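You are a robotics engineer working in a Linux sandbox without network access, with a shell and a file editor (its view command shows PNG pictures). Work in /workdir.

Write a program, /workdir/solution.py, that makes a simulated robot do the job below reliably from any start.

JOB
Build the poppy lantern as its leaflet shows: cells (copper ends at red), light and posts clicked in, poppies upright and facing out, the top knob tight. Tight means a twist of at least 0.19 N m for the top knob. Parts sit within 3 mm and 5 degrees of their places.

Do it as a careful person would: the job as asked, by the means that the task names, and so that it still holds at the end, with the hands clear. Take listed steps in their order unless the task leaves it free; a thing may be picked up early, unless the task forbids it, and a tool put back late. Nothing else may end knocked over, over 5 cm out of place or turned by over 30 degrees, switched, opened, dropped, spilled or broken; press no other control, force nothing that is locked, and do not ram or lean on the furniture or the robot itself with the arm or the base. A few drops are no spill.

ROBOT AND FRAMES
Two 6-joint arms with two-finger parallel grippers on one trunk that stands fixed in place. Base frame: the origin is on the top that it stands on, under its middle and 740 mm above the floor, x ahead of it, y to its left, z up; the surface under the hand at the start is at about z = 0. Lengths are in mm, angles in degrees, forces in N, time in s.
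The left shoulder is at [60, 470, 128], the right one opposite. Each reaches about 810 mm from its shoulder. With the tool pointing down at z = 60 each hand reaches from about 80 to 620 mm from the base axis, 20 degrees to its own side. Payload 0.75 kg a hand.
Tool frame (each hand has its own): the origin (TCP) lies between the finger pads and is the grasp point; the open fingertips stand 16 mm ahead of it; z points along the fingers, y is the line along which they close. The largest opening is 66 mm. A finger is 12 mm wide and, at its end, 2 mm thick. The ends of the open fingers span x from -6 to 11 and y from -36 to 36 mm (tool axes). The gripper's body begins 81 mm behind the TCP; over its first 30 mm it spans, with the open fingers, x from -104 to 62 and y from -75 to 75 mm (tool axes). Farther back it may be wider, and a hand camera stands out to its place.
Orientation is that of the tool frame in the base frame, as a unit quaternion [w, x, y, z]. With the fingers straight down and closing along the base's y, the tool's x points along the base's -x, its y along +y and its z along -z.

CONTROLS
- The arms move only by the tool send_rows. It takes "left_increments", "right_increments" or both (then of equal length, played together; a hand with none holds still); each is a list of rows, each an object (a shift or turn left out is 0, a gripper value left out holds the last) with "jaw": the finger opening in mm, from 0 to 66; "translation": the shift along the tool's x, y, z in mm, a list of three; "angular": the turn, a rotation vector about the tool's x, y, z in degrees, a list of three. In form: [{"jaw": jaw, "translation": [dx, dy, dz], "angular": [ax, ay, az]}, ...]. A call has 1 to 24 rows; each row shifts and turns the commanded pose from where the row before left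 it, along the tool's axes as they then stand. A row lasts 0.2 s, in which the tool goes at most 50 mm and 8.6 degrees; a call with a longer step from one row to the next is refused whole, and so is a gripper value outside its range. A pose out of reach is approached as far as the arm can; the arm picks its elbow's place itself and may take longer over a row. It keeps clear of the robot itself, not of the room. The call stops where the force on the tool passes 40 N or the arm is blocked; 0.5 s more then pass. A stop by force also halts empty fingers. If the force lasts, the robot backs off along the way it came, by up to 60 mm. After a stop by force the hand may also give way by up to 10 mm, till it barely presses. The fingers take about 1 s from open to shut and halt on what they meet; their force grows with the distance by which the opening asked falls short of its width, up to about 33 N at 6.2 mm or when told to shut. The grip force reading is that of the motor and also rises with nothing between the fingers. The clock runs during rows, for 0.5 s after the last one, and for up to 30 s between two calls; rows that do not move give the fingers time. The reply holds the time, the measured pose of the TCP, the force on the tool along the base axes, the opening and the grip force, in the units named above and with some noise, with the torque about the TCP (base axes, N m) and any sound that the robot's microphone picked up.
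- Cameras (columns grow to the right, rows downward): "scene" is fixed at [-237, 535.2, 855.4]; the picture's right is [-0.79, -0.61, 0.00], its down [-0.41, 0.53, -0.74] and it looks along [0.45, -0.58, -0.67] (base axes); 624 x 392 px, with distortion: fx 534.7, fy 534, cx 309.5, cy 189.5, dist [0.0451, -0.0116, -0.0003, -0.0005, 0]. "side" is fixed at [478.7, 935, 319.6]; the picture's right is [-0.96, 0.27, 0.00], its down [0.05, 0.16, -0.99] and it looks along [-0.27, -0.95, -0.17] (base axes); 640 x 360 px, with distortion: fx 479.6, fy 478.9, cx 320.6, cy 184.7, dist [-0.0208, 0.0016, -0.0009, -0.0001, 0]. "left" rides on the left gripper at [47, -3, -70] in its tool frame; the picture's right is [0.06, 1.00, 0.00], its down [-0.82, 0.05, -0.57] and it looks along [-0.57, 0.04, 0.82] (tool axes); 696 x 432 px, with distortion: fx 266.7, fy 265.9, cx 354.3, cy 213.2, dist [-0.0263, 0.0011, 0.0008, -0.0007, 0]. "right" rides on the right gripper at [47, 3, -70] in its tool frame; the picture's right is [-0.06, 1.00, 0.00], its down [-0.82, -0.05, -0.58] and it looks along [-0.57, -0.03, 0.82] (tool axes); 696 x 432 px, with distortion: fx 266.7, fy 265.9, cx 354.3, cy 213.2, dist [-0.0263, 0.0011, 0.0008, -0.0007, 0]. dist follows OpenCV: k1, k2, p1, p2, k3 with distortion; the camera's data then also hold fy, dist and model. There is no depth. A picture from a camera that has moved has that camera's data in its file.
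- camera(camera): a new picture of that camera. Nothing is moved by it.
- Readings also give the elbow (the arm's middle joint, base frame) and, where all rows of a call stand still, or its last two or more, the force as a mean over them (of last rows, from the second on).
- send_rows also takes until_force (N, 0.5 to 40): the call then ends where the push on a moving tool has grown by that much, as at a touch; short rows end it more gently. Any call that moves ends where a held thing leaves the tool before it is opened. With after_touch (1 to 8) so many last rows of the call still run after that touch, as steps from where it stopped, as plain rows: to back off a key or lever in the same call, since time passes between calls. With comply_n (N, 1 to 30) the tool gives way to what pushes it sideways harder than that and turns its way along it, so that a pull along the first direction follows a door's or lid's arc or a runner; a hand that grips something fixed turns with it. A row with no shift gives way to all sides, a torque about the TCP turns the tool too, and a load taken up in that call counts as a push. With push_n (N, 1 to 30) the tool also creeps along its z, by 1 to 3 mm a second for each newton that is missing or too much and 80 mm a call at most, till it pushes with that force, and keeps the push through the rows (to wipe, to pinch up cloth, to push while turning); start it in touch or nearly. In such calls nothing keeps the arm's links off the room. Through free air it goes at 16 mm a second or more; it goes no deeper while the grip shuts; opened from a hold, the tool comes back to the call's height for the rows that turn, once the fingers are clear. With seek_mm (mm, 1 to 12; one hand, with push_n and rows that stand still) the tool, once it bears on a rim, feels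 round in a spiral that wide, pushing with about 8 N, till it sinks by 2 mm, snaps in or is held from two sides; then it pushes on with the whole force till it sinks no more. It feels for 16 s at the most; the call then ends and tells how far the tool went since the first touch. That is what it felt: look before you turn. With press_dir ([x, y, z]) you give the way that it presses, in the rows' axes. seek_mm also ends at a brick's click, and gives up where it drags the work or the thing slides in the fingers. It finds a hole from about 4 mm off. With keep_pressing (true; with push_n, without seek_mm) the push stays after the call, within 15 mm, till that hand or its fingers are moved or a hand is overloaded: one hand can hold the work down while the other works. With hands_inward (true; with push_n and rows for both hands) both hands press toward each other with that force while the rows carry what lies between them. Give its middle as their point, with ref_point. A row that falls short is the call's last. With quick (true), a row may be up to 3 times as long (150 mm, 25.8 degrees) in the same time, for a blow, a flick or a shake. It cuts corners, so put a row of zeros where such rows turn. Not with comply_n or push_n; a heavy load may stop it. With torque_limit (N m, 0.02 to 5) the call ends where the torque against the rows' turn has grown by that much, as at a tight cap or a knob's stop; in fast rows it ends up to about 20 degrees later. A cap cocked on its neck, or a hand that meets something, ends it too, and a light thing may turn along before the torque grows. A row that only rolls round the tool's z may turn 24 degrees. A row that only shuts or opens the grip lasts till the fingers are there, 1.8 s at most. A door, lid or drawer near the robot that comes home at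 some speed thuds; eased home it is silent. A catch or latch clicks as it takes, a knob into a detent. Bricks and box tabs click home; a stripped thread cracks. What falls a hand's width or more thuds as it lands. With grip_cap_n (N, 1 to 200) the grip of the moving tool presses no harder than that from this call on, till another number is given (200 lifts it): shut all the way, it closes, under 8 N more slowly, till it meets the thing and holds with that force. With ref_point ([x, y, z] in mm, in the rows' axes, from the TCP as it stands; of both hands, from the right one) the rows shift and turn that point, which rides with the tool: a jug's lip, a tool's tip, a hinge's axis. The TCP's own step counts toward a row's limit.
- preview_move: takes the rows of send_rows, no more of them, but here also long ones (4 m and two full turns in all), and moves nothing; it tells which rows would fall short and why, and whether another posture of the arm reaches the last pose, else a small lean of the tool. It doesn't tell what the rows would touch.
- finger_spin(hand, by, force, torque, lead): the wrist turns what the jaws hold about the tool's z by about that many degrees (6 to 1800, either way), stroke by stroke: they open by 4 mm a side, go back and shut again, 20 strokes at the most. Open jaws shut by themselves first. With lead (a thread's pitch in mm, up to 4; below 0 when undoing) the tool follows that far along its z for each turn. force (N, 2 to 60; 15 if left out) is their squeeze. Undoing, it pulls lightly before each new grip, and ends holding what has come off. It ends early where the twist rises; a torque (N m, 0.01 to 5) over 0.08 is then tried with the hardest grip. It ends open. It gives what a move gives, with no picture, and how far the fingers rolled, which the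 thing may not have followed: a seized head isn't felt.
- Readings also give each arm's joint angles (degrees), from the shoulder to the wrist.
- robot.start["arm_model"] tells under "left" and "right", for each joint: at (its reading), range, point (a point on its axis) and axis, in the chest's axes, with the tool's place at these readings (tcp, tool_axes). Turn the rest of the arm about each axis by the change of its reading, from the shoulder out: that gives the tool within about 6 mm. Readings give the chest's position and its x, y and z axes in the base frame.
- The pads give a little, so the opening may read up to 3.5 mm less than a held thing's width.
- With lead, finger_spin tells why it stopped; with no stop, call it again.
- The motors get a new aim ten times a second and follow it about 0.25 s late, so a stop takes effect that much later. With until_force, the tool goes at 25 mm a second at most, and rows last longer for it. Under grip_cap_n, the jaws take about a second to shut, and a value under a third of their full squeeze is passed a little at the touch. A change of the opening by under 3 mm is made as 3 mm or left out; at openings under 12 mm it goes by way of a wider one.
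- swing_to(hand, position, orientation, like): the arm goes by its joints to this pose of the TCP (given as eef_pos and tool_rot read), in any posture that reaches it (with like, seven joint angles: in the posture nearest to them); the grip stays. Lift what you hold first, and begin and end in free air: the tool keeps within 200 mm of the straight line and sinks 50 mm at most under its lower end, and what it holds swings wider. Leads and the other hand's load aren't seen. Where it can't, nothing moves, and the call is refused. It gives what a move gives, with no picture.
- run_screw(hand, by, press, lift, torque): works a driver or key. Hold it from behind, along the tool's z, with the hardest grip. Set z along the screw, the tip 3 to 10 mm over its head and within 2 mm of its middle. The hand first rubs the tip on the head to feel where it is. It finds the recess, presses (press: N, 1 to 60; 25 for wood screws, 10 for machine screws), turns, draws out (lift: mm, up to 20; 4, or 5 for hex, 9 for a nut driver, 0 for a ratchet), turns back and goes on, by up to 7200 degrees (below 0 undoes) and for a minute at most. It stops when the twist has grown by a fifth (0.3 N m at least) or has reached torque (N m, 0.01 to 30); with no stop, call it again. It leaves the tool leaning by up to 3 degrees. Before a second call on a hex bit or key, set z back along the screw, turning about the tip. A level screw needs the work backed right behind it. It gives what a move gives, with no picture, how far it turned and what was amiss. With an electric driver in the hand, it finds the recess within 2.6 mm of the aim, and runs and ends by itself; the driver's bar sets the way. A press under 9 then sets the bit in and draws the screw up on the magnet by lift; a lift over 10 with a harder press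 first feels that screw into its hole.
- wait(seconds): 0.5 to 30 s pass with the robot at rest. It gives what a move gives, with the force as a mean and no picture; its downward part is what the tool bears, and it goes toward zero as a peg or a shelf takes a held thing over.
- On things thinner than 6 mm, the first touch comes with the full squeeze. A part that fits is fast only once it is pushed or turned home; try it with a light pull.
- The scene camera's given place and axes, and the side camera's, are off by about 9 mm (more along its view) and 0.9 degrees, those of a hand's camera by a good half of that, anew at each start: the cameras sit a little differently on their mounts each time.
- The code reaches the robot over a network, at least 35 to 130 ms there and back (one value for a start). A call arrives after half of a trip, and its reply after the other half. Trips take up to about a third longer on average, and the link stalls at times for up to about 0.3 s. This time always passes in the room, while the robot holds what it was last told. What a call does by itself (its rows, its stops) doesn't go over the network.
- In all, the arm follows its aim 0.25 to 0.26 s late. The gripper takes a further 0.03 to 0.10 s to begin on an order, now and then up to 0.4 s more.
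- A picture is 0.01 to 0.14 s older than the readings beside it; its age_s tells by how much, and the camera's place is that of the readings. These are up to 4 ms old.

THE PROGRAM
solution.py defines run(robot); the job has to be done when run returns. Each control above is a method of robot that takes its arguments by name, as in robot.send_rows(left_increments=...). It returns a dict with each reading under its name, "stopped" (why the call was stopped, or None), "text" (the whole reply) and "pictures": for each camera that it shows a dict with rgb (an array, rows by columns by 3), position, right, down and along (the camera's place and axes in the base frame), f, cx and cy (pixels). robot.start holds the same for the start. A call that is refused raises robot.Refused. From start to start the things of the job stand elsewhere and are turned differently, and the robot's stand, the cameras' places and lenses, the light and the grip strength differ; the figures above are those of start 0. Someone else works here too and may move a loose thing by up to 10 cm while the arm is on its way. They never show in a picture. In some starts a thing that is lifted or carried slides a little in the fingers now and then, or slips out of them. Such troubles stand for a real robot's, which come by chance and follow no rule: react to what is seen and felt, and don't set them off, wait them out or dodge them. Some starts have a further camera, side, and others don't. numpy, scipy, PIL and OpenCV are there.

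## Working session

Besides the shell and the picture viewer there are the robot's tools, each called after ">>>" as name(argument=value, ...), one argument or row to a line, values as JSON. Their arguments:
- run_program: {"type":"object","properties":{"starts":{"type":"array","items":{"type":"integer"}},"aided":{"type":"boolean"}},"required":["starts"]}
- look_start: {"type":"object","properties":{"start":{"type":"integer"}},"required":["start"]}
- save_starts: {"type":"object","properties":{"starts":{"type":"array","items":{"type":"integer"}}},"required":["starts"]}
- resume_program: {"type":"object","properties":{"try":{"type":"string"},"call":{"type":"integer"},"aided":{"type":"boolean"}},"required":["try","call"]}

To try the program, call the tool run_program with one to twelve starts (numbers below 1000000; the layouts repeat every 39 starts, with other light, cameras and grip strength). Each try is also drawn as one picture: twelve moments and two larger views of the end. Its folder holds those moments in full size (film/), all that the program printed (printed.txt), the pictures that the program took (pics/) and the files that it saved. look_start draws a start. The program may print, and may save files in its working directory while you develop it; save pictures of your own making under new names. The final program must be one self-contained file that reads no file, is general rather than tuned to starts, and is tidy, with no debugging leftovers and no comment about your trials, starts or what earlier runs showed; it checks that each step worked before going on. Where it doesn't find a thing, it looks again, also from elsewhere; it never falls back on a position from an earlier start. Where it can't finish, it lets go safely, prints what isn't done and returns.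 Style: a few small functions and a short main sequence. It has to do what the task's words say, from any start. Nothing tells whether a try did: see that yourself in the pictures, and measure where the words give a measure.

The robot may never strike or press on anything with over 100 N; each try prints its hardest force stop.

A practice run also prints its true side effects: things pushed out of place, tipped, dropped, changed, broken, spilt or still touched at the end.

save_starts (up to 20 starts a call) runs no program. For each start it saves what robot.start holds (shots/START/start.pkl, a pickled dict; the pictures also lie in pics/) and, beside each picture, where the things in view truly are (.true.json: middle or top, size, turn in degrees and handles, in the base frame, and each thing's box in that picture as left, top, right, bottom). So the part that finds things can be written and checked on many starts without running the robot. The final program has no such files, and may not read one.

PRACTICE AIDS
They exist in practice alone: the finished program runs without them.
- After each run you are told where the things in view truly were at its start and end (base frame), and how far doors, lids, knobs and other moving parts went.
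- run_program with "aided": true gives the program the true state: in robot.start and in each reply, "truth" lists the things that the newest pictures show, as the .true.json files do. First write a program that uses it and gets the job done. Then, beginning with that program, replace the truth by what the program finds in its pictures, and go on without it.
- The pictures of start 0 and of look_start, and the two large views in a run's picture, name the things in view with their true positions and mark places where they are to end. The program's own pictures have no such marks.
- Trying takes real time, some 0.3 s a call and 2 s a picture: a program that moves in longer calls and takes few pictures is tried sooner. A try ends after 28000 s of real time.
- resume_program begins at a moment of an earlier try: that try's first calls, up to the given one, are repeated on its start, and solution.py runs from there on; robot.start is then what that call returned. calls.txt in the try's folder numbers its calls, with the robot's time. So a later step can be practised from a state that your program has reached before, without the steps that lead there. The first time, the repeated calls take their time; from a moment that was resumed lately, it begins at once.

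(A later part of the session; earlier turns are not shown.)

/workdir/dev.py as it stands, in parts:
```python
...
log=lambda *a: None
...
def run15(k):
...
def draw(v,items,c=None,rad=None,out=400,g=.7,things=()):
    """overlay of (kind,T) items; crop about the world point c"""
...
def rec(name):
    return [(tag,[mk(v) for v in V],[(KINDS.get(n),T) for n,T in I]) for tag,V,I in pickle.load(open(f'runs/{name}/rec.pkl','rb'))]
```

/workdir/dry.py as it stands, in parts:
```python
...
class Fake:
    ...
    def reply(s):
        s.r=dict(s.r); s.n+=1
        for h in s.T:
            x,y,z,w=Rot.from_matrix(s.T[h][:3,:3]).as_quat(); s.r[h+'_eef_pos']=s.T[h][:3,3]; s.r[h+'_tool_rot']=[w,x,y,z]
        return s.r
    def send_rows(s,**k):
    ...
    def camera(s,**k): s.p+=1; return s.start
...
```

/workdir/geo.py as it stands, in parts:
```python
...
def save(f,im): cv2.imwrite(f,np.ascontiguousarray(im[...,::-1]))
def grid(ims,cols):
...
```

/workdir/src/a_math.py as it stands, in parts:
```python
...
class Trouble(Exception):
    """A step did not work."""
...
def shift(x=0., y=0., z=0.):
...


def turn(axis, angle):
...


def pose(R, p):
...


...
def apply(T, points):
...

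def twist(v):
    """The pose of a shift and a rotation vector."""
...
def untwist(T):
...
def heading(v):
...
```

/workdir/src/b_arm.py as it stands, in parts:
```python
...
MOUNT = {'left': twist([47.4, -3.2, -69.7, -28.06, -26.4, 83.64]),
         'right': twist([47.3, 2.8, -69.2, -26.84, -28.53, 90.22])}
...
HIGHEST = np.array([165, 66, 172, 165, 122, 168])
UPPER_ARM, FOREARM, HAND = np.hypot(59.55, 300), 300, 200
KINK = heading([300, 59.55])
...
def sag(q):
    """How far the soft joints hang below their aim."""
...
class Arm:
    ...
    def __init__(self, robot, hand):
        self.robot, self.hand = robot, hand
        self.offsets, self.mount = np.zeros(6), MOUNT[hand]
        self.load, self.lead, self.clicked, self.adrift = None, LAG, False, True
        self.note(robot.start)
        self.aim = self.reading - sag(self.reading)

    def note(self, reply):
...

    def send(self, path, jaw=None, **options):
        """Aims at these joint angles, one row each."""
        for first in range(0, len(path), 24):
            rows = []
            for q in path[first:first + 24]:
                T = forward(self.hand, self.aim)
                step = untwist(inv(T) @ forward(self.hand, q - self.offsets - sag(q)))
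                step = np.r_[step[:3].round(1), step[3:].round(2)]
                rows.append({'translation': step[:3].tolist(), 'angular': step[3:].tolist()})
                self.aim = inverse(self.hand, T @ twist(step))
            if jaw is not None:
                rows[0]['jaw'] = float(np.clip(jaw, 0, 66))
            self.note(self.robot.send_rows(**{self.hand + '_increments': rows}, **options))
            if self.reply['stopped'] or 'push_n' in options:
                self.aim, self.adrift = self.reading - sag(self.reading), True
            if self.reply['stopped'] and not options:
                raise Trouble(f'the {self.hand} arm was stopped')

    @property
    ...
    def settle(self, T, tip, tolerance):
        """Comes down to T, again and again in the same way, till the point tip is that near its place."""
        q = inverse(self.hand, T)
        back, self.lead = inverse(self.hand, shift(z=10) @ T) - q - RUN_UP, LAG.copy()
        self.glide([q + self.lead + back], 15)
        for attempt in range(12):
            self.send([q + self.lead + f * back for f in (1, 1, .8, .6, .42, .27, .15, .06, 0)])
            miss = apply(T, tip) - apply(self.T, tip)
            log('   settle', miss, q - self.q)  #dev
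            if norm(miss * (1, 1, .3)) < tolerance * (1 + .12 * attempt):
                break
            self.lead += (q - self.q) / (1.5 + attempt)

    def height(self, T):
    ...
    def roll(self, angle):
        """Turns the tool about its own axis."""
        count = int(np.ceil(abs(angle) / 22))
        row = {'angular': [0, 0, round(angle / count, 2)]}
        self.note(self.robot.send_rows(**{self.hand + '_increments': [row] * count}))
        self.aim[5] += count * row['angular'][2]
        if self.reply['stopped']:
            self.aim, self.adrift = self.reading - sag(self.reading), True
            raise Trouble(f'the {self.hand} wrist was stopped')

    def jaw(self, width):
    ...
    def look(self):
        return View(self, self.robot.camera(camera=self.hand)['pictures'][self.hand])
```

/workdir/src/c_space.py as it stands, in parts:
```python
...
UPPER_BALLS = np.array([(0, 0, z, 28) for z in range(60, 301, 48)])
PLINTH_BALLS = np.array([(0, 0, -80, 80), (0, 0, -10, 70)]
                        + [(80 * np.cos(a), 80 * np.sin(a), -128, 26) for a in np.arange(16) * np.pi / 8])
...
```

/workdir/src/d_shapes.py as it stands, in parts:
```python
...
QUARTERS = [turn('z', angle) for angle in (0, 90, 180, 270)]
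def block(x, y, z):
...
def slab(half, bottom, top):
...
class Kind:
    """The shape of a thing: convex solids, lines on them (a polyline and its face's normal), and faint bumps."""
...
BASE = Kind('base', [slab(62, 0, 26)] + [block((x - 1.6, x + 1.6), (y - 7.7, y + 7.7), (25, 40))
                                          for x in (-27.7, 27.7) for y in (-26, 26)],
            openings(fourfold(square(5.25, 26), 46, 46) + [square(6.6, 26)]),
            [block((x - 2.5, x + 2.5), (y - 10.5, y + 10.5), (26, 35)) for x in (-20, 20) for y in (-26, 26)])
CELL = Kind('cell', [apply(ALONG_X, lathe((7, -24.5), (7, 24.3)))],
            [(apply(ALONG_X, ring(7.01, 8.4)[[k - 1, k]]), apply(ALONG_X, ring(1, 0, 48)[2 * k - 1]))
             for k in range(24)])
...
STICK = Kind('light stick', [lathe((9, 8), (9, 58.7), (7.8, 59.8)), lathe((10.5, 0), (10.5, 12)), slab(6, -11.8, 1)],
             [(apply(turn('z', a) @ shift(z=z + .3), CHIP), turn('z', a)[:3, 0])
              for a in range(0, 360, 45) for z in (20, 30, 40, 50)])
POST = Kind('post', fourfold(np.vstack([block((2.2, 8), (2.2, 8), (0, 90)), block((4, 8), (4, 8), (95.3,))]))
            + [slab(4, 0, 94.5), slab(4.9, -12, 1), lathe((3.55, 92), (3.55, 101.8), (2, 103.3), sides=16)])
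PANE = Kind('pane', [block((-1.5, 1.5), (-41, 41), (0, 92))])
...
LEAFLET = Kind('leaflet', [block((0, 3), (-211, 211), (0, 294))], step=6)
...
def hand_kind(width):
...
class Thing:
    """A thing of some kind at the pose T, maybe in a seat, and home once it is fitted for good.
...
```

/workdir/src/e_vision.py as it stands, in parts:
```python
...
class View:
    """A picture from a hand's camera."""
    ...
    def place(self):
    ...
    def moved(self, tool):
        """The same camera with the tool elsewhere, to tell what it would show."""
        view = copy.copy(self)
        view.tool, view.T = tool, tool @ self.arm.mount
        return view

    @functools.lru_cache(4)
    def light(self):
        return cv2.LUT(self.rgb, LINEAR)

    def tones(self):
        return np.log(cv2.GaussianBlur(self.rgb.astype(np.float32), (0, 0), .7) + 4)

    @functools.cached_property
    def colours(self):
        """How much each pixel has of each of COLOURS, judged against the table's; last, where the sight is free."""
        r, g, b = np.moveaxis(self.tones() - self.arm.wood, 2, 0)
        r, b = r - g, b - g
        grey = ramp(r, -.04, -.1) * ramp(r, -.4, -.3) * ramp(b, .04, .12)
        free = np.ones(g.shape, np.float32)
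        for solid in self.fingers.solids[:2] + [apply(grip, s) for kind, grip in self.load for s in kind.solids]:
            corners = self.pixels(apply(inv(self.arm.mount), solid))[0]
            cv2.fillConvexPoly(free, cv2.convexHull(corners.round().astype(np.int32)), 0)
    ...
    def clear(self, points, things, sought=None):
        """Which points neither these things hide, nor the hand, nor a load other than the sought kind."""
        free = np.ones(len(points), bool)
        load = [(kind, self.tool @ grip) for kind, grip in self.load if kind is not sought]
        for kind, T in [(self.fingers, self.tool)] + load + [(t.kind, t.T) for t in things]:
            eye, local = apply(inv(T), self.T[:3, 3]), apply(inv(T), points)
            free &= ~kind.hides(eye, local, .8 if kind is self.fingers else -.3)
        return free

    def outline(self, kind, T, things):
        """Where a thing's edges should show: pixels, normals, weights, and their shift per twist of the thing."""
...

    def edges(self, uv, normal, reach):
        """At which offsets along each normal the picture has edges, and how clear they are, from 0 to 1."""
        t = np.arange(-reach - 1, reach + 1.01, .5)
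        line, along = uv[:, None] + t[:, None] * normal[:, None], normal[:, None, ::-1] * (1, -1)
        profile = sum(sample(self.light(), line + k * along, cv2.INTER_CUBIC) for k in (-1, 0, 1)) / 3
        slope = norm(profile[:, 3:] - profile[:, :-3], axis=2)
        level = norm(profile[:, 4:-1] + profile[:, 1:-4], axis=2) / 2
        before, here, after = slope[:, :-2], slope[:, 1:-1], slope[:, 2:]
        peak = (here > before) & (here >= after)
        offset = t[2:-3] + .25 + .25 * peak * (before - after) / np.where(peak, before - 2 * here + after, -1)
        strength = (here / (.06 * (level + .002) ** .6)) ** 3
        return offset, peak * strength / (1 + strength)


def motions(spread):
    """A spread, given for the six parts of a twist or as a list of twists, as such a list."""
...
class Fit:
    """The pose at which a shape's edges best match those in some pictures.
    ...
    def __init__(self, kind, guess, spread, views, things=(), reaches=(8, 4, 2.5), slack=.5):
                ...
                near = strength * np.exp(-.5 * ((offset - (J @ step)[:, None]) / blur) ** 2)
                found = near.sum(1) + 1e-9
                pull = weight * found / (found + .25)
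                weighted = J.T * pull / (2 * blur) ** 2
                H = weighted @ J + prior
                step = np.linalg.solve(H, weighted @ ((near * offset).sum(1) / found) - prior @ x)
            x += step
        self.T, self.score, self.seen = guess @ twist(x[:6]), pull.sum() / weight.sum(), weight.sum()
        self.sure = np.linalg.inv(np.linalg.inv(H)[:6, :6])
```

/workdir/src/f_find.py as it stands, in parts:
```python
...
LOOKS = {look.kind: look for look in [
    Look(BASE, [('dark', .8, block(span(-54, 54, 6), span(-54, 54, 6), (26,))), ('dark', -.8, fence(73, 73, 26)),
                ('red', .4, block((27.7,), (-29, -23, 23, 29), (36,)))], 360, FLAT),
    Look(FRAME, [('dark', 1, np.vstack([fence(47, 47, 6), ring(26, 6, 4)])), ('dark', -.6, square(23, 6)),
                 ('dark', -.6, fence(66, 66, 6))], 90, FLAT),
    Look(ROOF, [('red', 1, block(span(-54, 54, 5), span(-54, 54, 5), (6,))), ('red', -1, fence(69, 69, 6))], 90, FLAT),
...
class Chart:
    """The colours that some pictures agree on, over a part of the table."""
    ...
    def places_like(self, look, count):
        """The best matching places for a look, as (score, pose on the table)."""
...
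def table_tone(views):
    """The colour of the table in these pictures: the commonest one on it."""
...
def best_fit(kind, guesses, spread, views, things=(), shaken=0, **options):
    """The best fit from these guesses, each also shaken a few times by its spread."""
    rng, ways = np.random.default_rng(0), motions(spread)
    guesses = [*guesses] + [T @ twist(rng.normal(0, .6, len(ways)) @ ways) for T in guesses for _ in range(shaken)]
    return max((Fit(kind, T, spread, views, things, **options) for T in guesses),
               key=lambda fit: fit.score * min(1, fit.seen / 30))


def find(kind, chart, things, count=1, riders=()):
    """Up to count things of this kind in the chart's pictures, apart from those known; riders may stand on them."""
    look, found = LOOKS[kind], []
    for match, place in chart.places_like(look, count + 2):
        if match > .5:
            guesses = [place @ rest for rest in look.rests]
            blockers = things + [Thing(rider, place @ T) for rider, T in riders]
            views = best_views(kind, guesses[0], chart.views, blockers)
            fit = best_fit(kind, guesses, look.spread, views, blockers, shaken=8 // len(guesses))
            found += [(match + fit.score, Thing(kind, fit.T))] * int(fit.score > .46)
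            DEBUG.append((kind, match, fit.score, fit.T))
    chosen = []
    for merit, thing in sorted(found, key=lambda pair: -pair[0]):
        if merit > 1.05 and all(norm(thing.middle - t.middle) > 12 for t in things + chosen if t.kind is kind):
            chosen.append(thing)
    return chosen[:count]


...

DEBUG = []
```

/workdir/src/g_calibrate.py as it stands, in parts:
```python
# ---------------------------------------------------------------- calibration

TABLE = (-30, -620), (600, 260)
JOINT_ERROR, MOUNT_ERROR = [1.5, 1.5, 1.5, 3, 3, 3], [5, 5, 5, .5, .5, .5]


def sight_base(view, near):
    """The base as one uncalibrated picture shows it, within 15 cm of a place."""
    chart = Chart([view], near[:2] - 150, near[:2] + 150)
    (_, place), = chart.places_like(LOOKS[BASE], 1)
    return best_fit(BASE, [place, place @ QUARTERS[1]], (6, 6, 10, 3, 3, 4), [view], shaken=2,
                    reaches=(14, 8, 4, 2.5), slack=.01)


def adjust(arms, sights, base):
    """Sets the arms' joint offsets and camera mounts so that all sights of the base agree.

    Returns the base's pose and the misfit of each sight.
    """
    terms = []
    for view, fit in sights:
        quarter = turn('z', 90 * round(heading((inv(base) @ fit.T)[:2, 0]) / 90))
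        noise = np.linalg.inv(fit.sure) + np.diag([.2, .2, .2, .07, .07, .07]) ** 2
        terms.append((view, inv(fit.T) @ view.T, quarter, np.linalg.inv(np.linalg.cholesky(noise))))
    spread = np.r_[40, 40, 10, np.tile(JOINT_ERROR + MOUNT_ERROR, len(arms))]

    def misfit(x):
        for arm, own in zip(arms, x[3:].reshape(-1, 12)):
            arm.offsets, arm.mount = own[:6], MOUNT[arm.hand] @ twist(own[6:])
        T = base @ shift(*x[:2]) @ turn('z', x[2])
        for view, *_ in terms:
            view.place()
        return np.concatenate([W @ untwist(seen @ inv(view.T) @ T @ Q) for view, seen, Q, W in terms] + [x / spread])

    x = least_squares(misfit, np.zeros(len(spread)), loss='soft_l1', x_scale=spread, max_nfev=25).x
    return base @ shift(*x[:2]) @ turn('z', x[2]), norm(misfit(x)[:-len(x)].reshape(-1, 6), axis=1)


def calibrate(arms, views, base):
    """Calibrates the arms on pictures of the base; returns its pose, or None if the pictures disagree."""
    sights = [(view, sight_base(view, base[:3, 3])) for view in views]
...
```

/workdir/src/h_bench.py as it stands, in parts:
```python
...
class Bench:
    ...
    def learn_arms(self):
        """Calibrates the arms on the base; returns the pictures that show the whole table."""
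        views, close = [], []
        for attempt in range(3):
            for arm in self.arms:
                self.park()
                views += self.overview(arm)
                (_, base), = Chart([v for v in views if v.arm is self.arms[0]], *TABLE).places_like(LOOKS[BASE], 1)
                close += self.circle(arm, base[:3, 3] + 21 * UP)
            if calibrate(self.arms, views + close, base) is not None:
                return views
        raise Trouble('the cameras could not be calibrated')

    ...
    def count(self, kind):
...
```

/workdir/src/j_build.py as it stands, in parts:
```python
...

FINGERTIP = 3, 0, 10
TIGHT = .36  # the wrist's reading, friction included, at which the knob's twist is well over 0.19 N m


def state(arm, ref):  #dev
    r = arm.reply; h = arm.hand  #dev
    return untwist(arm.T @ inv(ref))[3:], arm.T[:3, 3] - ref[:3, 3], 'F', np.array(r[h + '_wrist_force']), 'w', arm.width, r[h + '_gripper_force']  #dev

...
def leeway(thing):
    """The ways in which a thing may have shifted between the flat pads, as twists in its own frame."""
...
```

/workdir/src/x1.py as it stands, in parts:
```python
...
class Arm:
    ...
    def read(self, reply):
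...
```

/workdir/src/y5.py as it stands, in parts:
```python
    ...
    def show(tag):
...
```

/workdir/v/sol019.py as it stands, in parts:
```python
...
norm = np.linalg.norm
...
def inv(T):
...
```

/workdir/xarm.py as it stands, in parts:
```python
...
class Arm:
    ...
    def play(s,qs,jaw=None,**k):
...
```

```bash
cd /workdir; cat > t51.py <<'E'
from dev import *
ims=[]
for run in '024_start13','019_start13':
    R=rec(run); k=[i for i,r in enumerate(R) if r[0]=='blocked' and r[2][0][0] is PANE][0]
    for tag,V,I in R[k-1:k+1]:
        ims+=[draw(v,I,None,None,640,.7) for v in V[:1]]
save('v/a.png',grid(ims,2))
E
python t51.py
```

```text
(no output)
```

View /workdir/v/a.png

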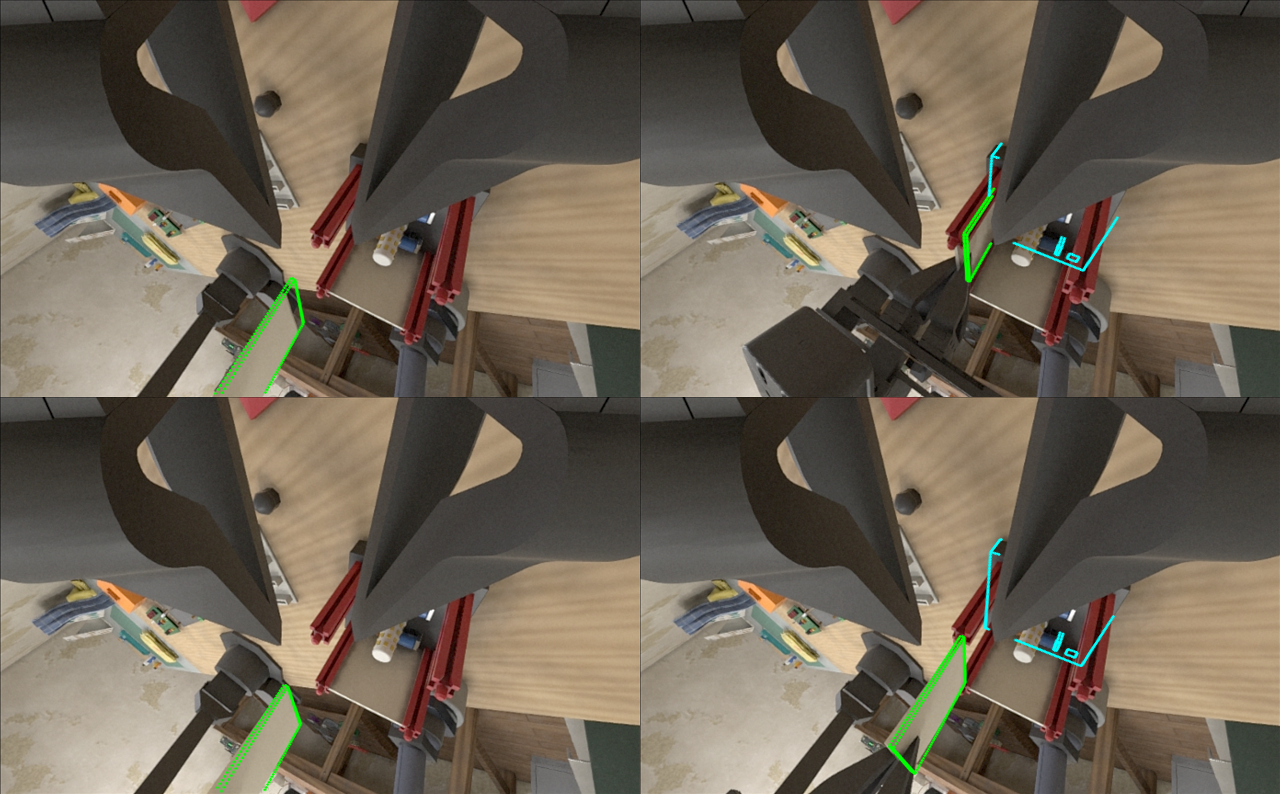

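```bash
cd /workdir; python - <<'E'
def sub(p, *pairs):
    s=open(p).read()
    for a,b in pairs:
        assert s.count(a)==1,(p,a,s.count(a))
        s=s.replace(a,b)
    open(p,'w').write(s)
sub('src/b_arm.py',
('''            self.note(self.robot.send_rows(**{self.hand + '_increments': rows}, **options))
            if self.reply['stopped'] or 'push_n' in options:
                self.aim, self.adrift = self.reading - sag(self.reading), True
            if self.reply['stopped'] and not options:
                raise Trouble(f'the {self.hand} arm was stopped')
''','''            self.play(rows, **options)
'''),
('''    def send(self, path, jaw=None, **options):
''','''    def play(self, rows, **options):
        """Sends rows. After a press, a stop or a row that fell short, the robot's aim is no longer known."""
        self.note(self.robot.send_rows(**{self.hand + '_increments': rows}, **options))
        failed = self.reply['stopped'] or 'short by' in self.reply['text']
        if failed or options:
            self.aim, self.adrift = self.reading - sag(self.reading), True
        if failed and not options:
            raise Trouble(f'the {self.hand} arm could not follow')

    def send(self, path, jaw=None, **options):
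'''),
('''        row = {'angular': [0, 0, round(angle / count, 2)]}
        self.note(self.robot.send_rows(**{self.hand + '_increments': [row] * count}))
        self.aim[5] += count * row['angular'][2]
        if self.reply['stopped']:
            self.aim, self.adrift = self.reading - sag(self.reading), True
            raise Trouble(f'the {self.hand} wrist was stopped')
''','''        step = round(angle / count, 2)
        self.aim[5] += count * step
        self.play([{'angular': [0, 0, step]}] * count)
'''),
('''            self.lead += (q - self.q) / (1.5 + attempt)
''','''            if norm(miss) > 15:
                raise Trouble(f'something holds the {self.hand} arm back')
            self.lead += (q - self.q) / (1.5 + attempt)
'''),
('''        return View(self, self.robot.camera(camera=self.hand)['pictures'][self.hand])
''','''        self.view = View(self, self.robot.camera(camera=self.hand)['pictures'][self.hand])
        return self.view
'''),
('''        self.offsets, self.mount = np.zeros(6), MOUNT[hand]
''','''        self.offsets, self.mount, self.view, self.wood = np.zeros(6), MOUNT[hand], None, None
'''))
sub('src/c_space.py',
("PLINTH_BALLS = np.array([(0, 0, -80, 80), (0, 0, -10, 70)]","PLINTH_BALLS = np.array([(0, 0, -75, 95), (0, 0, -10, 88)]"))
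sub('src/e_vision.py',
('''        """The same camera with the tool elsewhere, to tell what it would show."""
        view = copy.copy(self)
        view.tool, view.T = tool, tool @ self.arm.mount
''','''        """The same camera on an open hand elsewhere, to tell what it would show."""
        view = copy.copy(self)
        view.tool, view.T, view.fingers, view.load = tool, tool @ self.arm.mount, hand_kind(OPEN), []
'''),
('''    def edges(self, uv, normal, reach):
''','''    def worth(self, kind, T, spread, things):
        """How much the picture can tell of a thing's pose."""
        _, _, weight, moves = self.outline(kind, T, things)
        moves = moves @ motions(spread).T
        return np.linalg.slogdet(np.eye(len(spread)) + moves.T * weight @ moves / 200)[1]

    def edges(self, uv, normal, reach):
'''),
('''        self.sure = np.linalg.inv(np.linalg.inv(H)[:6, :6])
''','''        self.sure = np.linalg.inv(np.linalg.inv(H)[:6, :6])

    @property
    def merit(self):
        """How far the share of edges found lies beyond chance."""
        return (self.score - .35) * self.seen ** .5
'''))
sub('src/b_arm.py',("UPPER_ARM, FOREARM, HAND = np.hypot(59.55, 300), 300, 200","UPPER_ARM, FOREARM, HAND, OPEN = np.hypot(59.55, 300), 300, 200, 66"),("np.clip(jaw, 0, 66)","np.clip(jaw, 0, OPEN)"))
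E
cat > t52.py <<'E'
# wide in-hand search on records with made-up slides
from dev import *
def slid(grip,x,z,a): return shift(*FINGERTIP)@shift(x,0,z)@turn('y',a)@inv(shift(*FINGERTIP))@grip
rng=np.random.default_rng(1)
def search(th,V,blockers):
    tool=V[-1].tool
    G=[tool@slid(th.grip,*s) for s in block((-9,-3,3,9),(-10,-4,2,8,14),range(-36,37,9))]
    R=sorted((Fit(th.kind,T,leeway(th)*1.5,V,blockers,(10,),.15) for T in G),key=lambda f:-f.merit)[:12]
    return [Fit(th.kind,f.T,leeway(th),V,blockers,slack=.15) for f in R]
for run in sys.argv[1:]:
    out={}; n=0
    for tag,V,I in rec(run):
        if tag!='grip': continue
        K,T=I[0]; key=(K.name,len(V))
        if len(out.get(key,()))>=2: continue
        th=Thing(K,T); g=inv(V[-1].tool)@T; s=rng.uniform((-7,-7,-25),(7,7,25)); th.grip=slid(g,*s)
        bl=[Thing(V[-1].fingers,V[-1].tool)] if len(V)>1 else []
        t=time.time(); F=search(th,V,bl); t=time.time()-t
        e=lambda f: norm(apply(f.T,K.balls[:,:3])-apply(T,K.balls[:,:3]),axis=1).max()
        a=max(F,key=lambda f:f.merit); b=max(F,key=lambda f:f.score*min(1,f.seen/30))
        out.setdefault(key,[]).append('%d:%.0f/%d:%.0f(%.0fs)'%(100*a.score,e(a),100*b.score,e(b),t))
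    print(run,' | '.join(f'{k[0][:5]}{k[1]} '+' '.join(v) for k,v in out.items()),flush=True)
E
export OMP_NUM_THREADS=1; (python t52.py 024_start1 024_start5 > v/o1.txt &  python t52.py 024_start4 024_start6 024_start13 > v/o2.txt; wait); cat v/o1.txt v/o2.txt
```

```text
024_start1 cell1 74:0/74:0(0s) 73:0/73:0(0s) | cell2 69:0/69:0(1s) 70:0/70:0(1s) | light1 73:0/73:0(1s) 50:24/50:24(1s) | light2 63:0/63:0(1s) | post1 66:0/66:0(1s) 66:0/66:0(1s) | post2 73:0/73:0(2s) 71:0/71:0(2s) | pane1 68:8/69:8(0s) 68:5/68:5(1s) | pane2 72:0/72:0(1s) 70:0/70:0(1s) | top f1 71:0/71:0(1s) | top f2 66:0/66:0(3s) | roof1 75:0/75:0(1s)
024_start5 cell1 73:0/73:0(0s) 73:0/73:0(0s) | cell2 71:1/71:1(1s) 73:0/73:0(1s) | light1 73:0/73:0(1s) | light2 70:0/70:0(1s) | post1 72:0/72:0(1s) 69:0/69:0(1s) | post2 74:0/74:0(2s) 68:0/68:0(3s) | pane1 73:3/73:3(1s) 72:6/72:6(1s) | pane2 66:2/66:2(2s) 73:1/73:1(2s) | top f1 65:0/65:0(1s) | top f2 67:0/67:0(3s) | roof1 75:0/75:0(1s)
024_start4 cell1 71:0/71:0(0s) 67:1/67:1(0s) | cell2 69:0/69:0(1s) 74:0/74:0(1s) | light1 70:0/70:0(1s) | light2 67:0/67:0(2s) | post1 69:0/69:0(1s) 71:0/71:0(1s) | post2 73:0/73:0(2s) 71:0/71:0(2s) | pane1 74:2/75:10(0s) 74:8/74:8(0s) | pane2 73:0/73:0(1s) 70:0/70:0(1s) | top f1 68:0/68:0(1s) | top f2 66:0/66:0(3s) | roof1 76:0/76:0(1s)
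024_start6 cell1 67:0/68:0(0s) 68:0/68:0(0s) | cell2 70:0/70:0(1s) 67:0/67:0(1s) | light1 60:28/60:28(1s) | light2 63:23/65:24(1s) 61:24/61:24(1s)
024_start13 cell1 72:0/72:0(1s) 71:0/71:0(1s) | cell2 68:0/68:0(1s) 71:0/71:0(1s) | light1 69:0/69:0(1s) | light2 65:0/65:0(2s) | post1 67:0/67:0(1s) 71:0/71:0(1s) | post2 65:0/65:0(3s) 69:0/69:0(3s) | pane1 71:3/73:4(1s) 63:21/63:21(1s) | pane2 72:2/72:2(2s) 61:16/61:16(2s)
```

```bash
cd /workdir; cat > t53.py <<'E'
exec(open('t52.py').read().split('for run in')[0])
R=[r for r in rec('024_start13') if r[0] in('grip','pick') and r[2][0][0] is PANE]
ims=[]
for tag,V,I in R[3:6]:
    K,T=I[0]; th=Thing(K,T); th.grip=inv(V[-1].tool)@T
    if tag=='grip':
        F=sorted(search(th,V,[Thing(V[-1].fingers,V[-1].tool)] if len(V)>1 else []),key=lambda f:-f.merit)
        for f in F[:12:3]: g=inv(V[-1].tool)@f.T; print(len(V),f.score,f.seen,apply(g,(0,0,92)),np.degrees(g[0,2]))
        T=F[0].T
    ims+=[draw(v,[(K,T)],apply(T,(0,0,60)),80,400,.6) for v in V]
save('v/a.png',grid(ims,3))
E
python t53.py
```

```text
1 0.6378782379837796 103.0326039372505 [ 8.67 -0.7   1.68] -0.5197376284283397
1 0.5918825566867144 105.50010814604074 [13.89 -0.52  3.89] -0.7011284988930127
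1 0.568374764545539 104.86145276389824 [14.06 -0.68  1.65] -0.23607004489962163
1 0.492827370795453 139.1769046348304 [-5.61 -0.76  2.24] -9.080622419037777
2 0.6189404446599507 239.15790400370307 [ 0.66 -0.53  3.83] -3.1386466878628676
2 0.6024656016630648 231.87297093858237 [-0.8  -1.   -2.08] -3.3556727828500206
2 0.5945847419920974 221.74949348343898 [ 3.83 -0.19  5.73] -1.0104058023350957
2 0.5624251577369758 215.45625902159713 [ 4.76 -0.63  0.13] 0.41562541069477243
```

View /workdir/v/a.png

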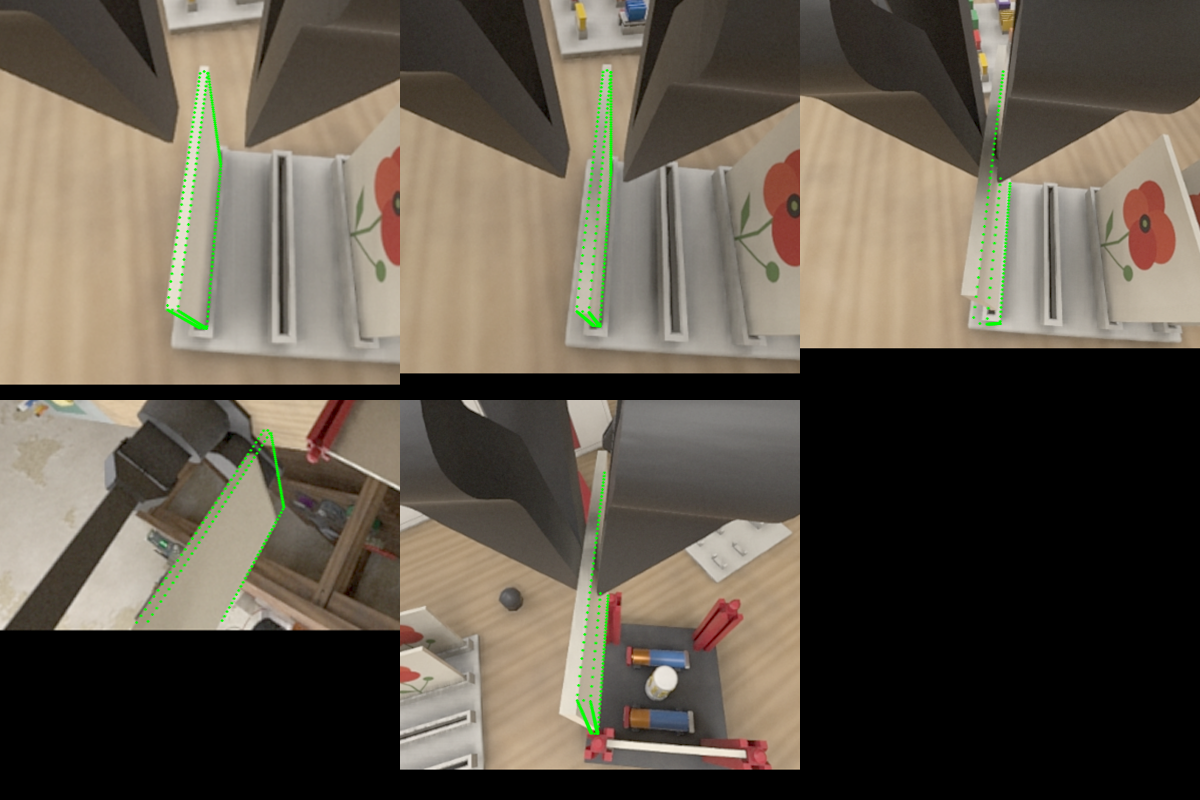

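```bash
cd /workdir; cat > t54.py <<'E'
exec(open('t52.py').read().split('for run in')[0])
ims=[]
for run,ks in ('024_start13',(1,2,4,5)),('019_start13',(2,5)):
  R=[r for r in rec(run) if r[0] in('grip','pick') and r[2][0][0] is PANE]
  for k in ks:
    tag,V,I=R[k]; K,T=I[0]; tool=V[-1].tool; g=inv(tool)@T; sg=np.sign(g[1,0])
    nom=pose(np.array([[0,sg,0],[sg,0,0],[0,0,-1.]]),[4,0,87]); bl=[Thing(V[-1].fingers,tool)] if len(V)>1 else []
    G=[tool@shift(*FINGERTIP)@twist(rng.normal(0,[2,1.2,2,1.5,1.5,1.5]))@inv(shift(*FINGERTIP))@nom for _ in range(150)]
    F=sorted((Fit(K,T,(1.5,2,2,2,2,2),V,bl,slack=.15) for T in G),key=lambda f:-f.merit)
    for f in F[:1]:
        g=inv(tool)@f.T; n=g[:3,0]*sg; print(run,k,len(V),'%.2f %d'%(f.score,f.seen),apply(g,(0,0,92)),'in-plane %.1f'%np.degrees(g[0,2]),'normal x,z deg',np.degrees(n[::2]),'w',V[-1].width)
    ims+=[draw(V[-1],[(K,F[0].T)],apply(F[0].T,(0,0,75)),60,400,.6)]
save('v/a.png',grid(ims,3))
E
python t54.py
```

```text
024_start13 1 1 0.75 123 [  6.23   0.82 -10.34] in-plane 1.1 normal x,z deg [-0.18  0.1 ] w 2.1
024_start13 2 2 0.73 283 [ 5.99  1.35 -6.15] in-plane 1.1 normal x,z deg [-0.13  0.42] w 2.1
024_start13 4 1 0.69 125 [ 4.06  1.13 -8.29] in-plane -0.1 normal x,z deg [-0.21  0.35] w 2.1
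024_start13 5 2 0.75 232 [ 4.03  1.28 -6.65] in-plane -0.2 normal x,z deg [-0.11  0.38] w 2.1
019_start13 2 2 0.73 221 [ 3.45 -3.   -5.1 ] in-plane 1.1 normal x,z deg [ 0.02 -2.36] w 2.1
019_start13 5 2 0.73 236 [ 3.63  1.2  -5.61] in-plane -0.1 normal x,z deg [-0.07  0.33] w 2.1
```

View /workdir/v/a.png

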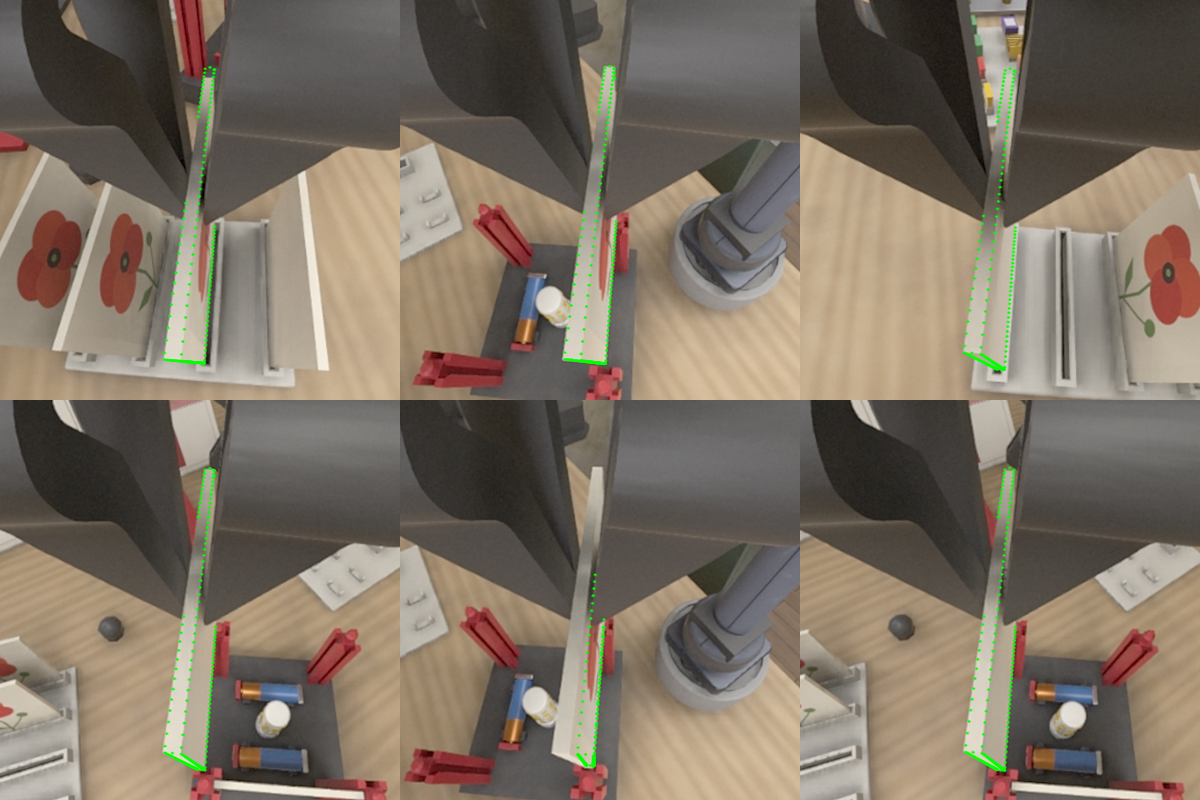

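```bash
cd /workdir; cat > t55.py <<'E'
from dev import *
def tips(w):
    f=np.vstack([block((-1.5,8.8),(0,1.7),(15,)),block((-12.7,14.7),(2.83,14.8),(-15,))])+(0,w/2,0)
    return Kind('tips',[f,f*(1,-1,1)],step=1)
NONE=Kind('n',[slab(1,-900,-899)])
ims=[]
for run in sys.argv[1:]:
    R=rec(run); V0=[r for r in R if r[0]=='stock'][0][1]; out=run[4:]
    for h in 'right','left':
        V=[v for v in V0 if v.arm.hand==h]; ys=[]
        for v in V:
            v.fingers=NONE; f=best_fit(tips(v.width),[v.tool],(1,1.5,1,.3,.3,.3),[v],shaken=4,slack=.01); d=untwist(inv(v.tool)@f.T); ys.append((*d[:3],f.score))
        ims.append(draw(v,[(tips(v.width),f.T)],apply(v.tool,(3,0,5)),50,400,.6))
        held=[]
        for tag,W,I in R:
            if tag=='grip' and W[-1].arm.hand==h and I[0][0] in(CELL,POST,STICK) and len(W)==2:
                K,T=I[0]; f=Fit(K,T,(1,)*6,W,[Thing(W[-1].fingers,W[-1].tool)],(2.5,2.5),.15); G=inv(W[-1].tool)@f.T; ax=G[:3,0 if K is CELL else 2]; held.append((G[:3,3]+ax*(ax@(np.array([3,0,8])-G[:3,3])))[1])
        ys=np.array(ys); out+=f' | {h[0]} {np.median(ys,0)} sd {ys[:,1].std():.2f} held {np.median(held) if held else 9:.2f}'
    print(out)
save('v/a.png',grid(ims[:3],3))
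E
python t55.py 024_start13 024_start1 024_start4 024_start5 024_start6 024_start2 024_start9 024_start12
```

```text
start13 | r [-0.49 -0.59  1.34  0.45] sd 0.05 held -0.56 | l [1.18 1.23 0.05 0.42] sd 0.04 held 9.00
start1 | r [0.4  0.33 1.29 0.41] sd 0.09 held 0.19 | l [ 0.69 -0.22  1.33  0.47] sd 0.02 held 9.00
start4 | r [-0.29  0.52  0.77  0.46] sd 0.04 held 0.31 | l [ 0.75 -1.7  -0.49  0.43] sd 0.10 held 9.00
start5 | r [-0.49 -0.48  1.33  0.41] sd 0.04 held -0.64 | l [ 0.39 -0.38  0.74  0.42] sd 0.06 held 9.00
start6 | r [-0.54  0.63  0.84  0.43] sd 0.05 held 0.34 | l [ 0.17 -0.35  0.26  0.43] sd 0.11 held 9.00
start2 | r [-0.48  0.44  2.41  0.41] sd 0.04 held 0.38 | l [1.05 0.43 1.27 0.45] sd 0.01 held 9.00
start9 | r [-0.22  0.33  1.6   0.39] sd 0.06 held 0.31 | l [0.32 0.04 0.33 0.42] sd 0.01 held 9.00
start12 | r [0.21 0.6  0.98 0.44] sd 0.05 held 0.60 | l [ 0.93  0.21 -0.35  0.51] sd 0.01 held 9.00
```

View /workdir/v/a.png

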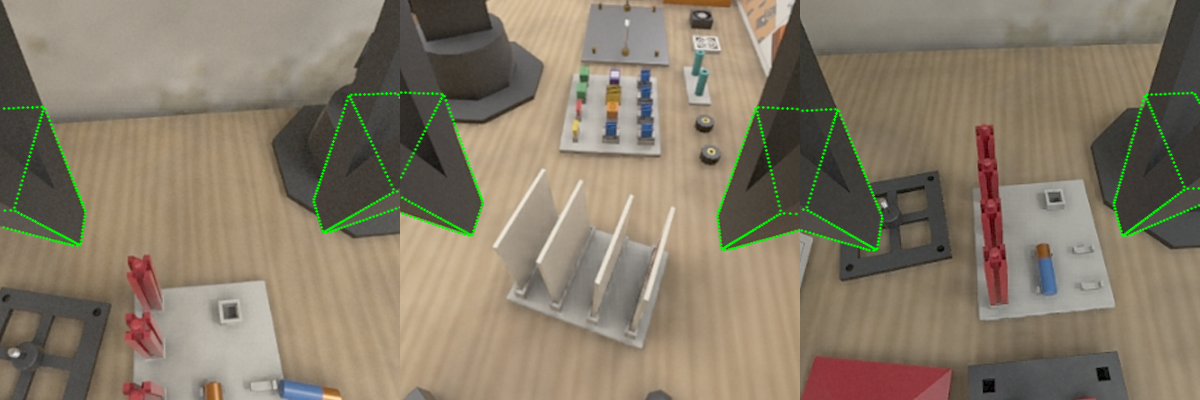

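```bash
cd /workdir; cat > ed.py <<'E'
def sub(p, *pairs):
    s=open(p).read()
    for a,b in pairs:
        assert s.count(a)==1,(p,a,s.count(a))
        s=s.replace(a,b)
    open(p,'w').write(s)
E
python - <<'E'
from ed import sub
sub('src/d_shapes.py',
('''@functools.cache
def hand_kind''','''FINGERTIP = 3, 0, 10
TIP = np.vstack([block((-1.3, 9), (0, 1.7), (16,)), block((-12.5, 14.9), (2.8, 14.8), (-14,))]) + (0, OPEN / 2, 0)
TIPS = Kind('open fingertips', [TIP, TIP * (1, -1, 1)])


@functools.cache
def hand_kind'''))
sub('src/e_vision.py',
('''        load = [(kind, self.tool @ grip) for kind, grip in self.load if kind is not sought]
        for kind, T in [(self.fingers, self.tool)] + load + [(t.kind, t.T) for t in things]:
''','''        hand = [] if sought is TIPS else [(self.fingers, self.tool)]
        load = [(kind, self.tool @ grip) for kind, grip in self.load if kind is not sought]
        for kind, T in hand + load + [(t.kind, t.T) for t in things]:
'''),
("neither these things hide, nor the hand, nor a load other than the sought kind","neither these things hide, nor the hand, nor its load, unless that is what is sought"))
sub('src/f_find.py',("key=lambda fit: fit.score * min(1, fit.seen / 30))","key=lambda fit: fit.merit)"),
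("            DEBUG.append((kind, match, fit.score, fit.T))\n","            log('  find', kind.name, match, fit.score, fit.T[:3, 3]) if kind not in (LEAFLET,) else 0  #dev\n"),
("\n\nDEBUG = []\n",""))
open('src/g_calibrate.py','w').write('''# ---------------------------------------------------------------- calibration

TABLE = (-30, -620), (600, 260)
JOINT_ERROR, MOUNT_ERROR = [1.5, 1.5, 1.5, 3, 3, 3], [5, 5, 5, .5, .5, .5]


def sight_base(view, near):
    """The base as one uncalibrated picture shows it, within 15 cm of a place."""
    chart = Chart([view], near[:2] - 150, near[:2] + 150)
    (_, place), = chart.places_like(LOOKS[BASE], 1)
    return best_fit(BASE, [place, place @ QUARTERS[1]], (6, 6, 10, 3, 3, 4), [view], shaken=2,
                    reaches=(14, 8, 4, 2.5), slack=.01)


def sight_tips(views):
    """The point between the open fingertips, in the frame of the camera that took these pictures."""
    fits = [best_fit(TIPS, [view.tool], (1.5, 2, 1.5, .3, .3, .3), [view], shaken=4, slack=.01) for view in views]
    return np.median([apply(inv(view.T) @ fit.T, FINGERTIP) for view, fit in zip(views, fits)], 0)


def adjust(arms, sights, tips, base):
    """Sets the arms' joint offsets and camera mounts so that all sights agree; returns the base's pose."""
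    terms = []
    for view, fit in sights:
        quarter = turn('z', 90 * round(heading((inv(base) @ fit.T)[:2, 0]) / 90))
        noise = np.linalg.inv(fit.sure) + np.diag([.2, .2, .2, .07, .07, .07]) ** 2
        terms.append((view, inv(fit.T) @ view.T, quarter, np.linalg.inv(np.linalg.cholesky(noise))))
    spread = np.r_[40, 40, 10, np.tile(JOINT_ERROR + MOUNT_ERROR, len(arms))]

    def misfit(x):
        for arm, own in zip(arms, x[3:].reshape(-1, 12)):
            arm.offsets, arm.mount = own[:6], MOUNT[arm.hand] @ twist(own[6:])
        T = base @ shift(*x[:2]) @ turn('z', x[2])
        for view, *_ in terms:
            view.place()
        return np.concatenate([W @ untwist(seen @ inv(view.T) @ T @ Q) for view, seen, Q, W in terms]
                              + [(apply(arm.mount, tip) - FINGERTIP) / (.5, .07, .7) for arm, tip in tips]
                              + [x / spread])

    x = least_squares(misfit, np.zeros(len(spread)), loss='soft_l1', x_scale=spread, max_nfev=25).x
    log('  misfit', norm(misfit(x)[:6 * len(terms)].reshape(-1, 6), axis=1).mean(), len(terms), [apply(arm.mount, tip) for arm, tip in tips], *[arm.offsets for arm in arms])  #dev
    misfit(x)
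    return base @ shift(*x[:2]) @ turn('z', x[2])


def calibrate(arms, views, base):
    """Calibrates the arms on pictures of the base; tells whether enough of them show it."""
    sights, tips = [(view, sight_base(view, base[:3, 3])) for view in views], []
    for _ in range(3):
        sights = [(view, fit) for view, fit in sights if fit.score > .58 and fit.seen > 100]
        if any(sum(view.arm is arm for view, _ in sights) < 6 for arm in arms):
            return False
        base = adjust(arms, sights, tips, base)
        for view in views:
            view.place()
        tips = [(arm, sight_tips([view for view in views if view.arm is arm])) for arm in arms]
        sights = [(view, Fit(BASE, base, (3, 3, 3, 1, 1, 1), [view], reaches=(10, 5, 2.5), slack=.01))
                  for view in views]
    return True


''')
sub('src/h_bench.py',("if calibrate(self.arms, views + close, base) is not None:","if calibrate(self.arms, views + close, base):"))
sub('src/j_build.py',("FINGERTIP = 3, 0, 10\n",""))
E
tail -c 200 src/f_find.py | cat -A | tail -5; cat > t56.py <<'E'
import dev
from dev import *
dev.log=lambda *a: print(*[np.round(x,2) if not isinstance(x,str) else x for x in a]) if a[0]=='  misfit' else 0
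for k in map(int,sys.argv[1:]):
    arms,V,T=run15(k); A=[arms['right'],arms['left']]; sv=[v for v in V if v.tag=='survey']
    for a in A: a.wood=table_tone([v for v in sv if v.arm is a])
    (_,base),=Chart([v for v in sv if v.arm is A[0]],*TABLE).places_like(LOOKS[BASE],1); t=time.time()
    print(k,calibrate(A,V,base),time.time()-t)
E
export OMP_NUM_THREADS=1; python t56.py 13 3 2>&1 | tr -d '\n' | sed 's/  misfit/\n/g; s/  */ /g'
```

```text
    x, y = chart.grid[:, 0, 0], chart.grid[0, :, 1]$
    wood = chart.layer('wood', 0)[(x > 200) & (x < 480)].mean(0)$
    return y[np.argmin(np.cumsum(wood[y < -450] - .25))]$
$
$

 2.79 20 [] [ 0.7 0.13 0.1 -0.2 -0.46 2.05] [-0.43 0.84 0.31 3.24 1.93 1.19]
 2.83 21 [[ 2.72 -0.03 10.85] [ 2.91 -0.01 10.03]] [ 0.71 0.13 0.13 -0.22 -0.45 2.02] [-0.43 0.71 0.38 3.23 1.87 1.19]
 2.84 21 [[ 2.7 -0.03 10.9 ] [ 2.89 -0.01 10.05]] [ 0.71 0.13 0.13 -0.22 -0.44 2.03] [-0.44 0.72 0.38 3.23 1.87 1.19]13 True 15.419852495193481
 2.07 24 [] [ 0.36 0.51 -0.15 -0.78 -0.14 -1.25] [ 0.53 0.37 -0.36 -1.11 0.99 -0.16]
 1.98 24 [[ 2.62 0.01 10.52] [ 2.52 -0.03 9.52]] [ 0.35 0.51 -0.13 -0.78 -0.15 -1.22] [ 0.54 0.35 -0.35 -1.1 0.98 -0.28]
 1.98 24 [[ 2.63 0.01 10.53] [ 2.54 -0.03 9.44]] [ 0.35 0.51 -0.13 -0.79 -0.15 -1.22] [ 0.54 0.35 -0.35 -1.09 0.98 -0.29]3 True 15.404143333435059
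```

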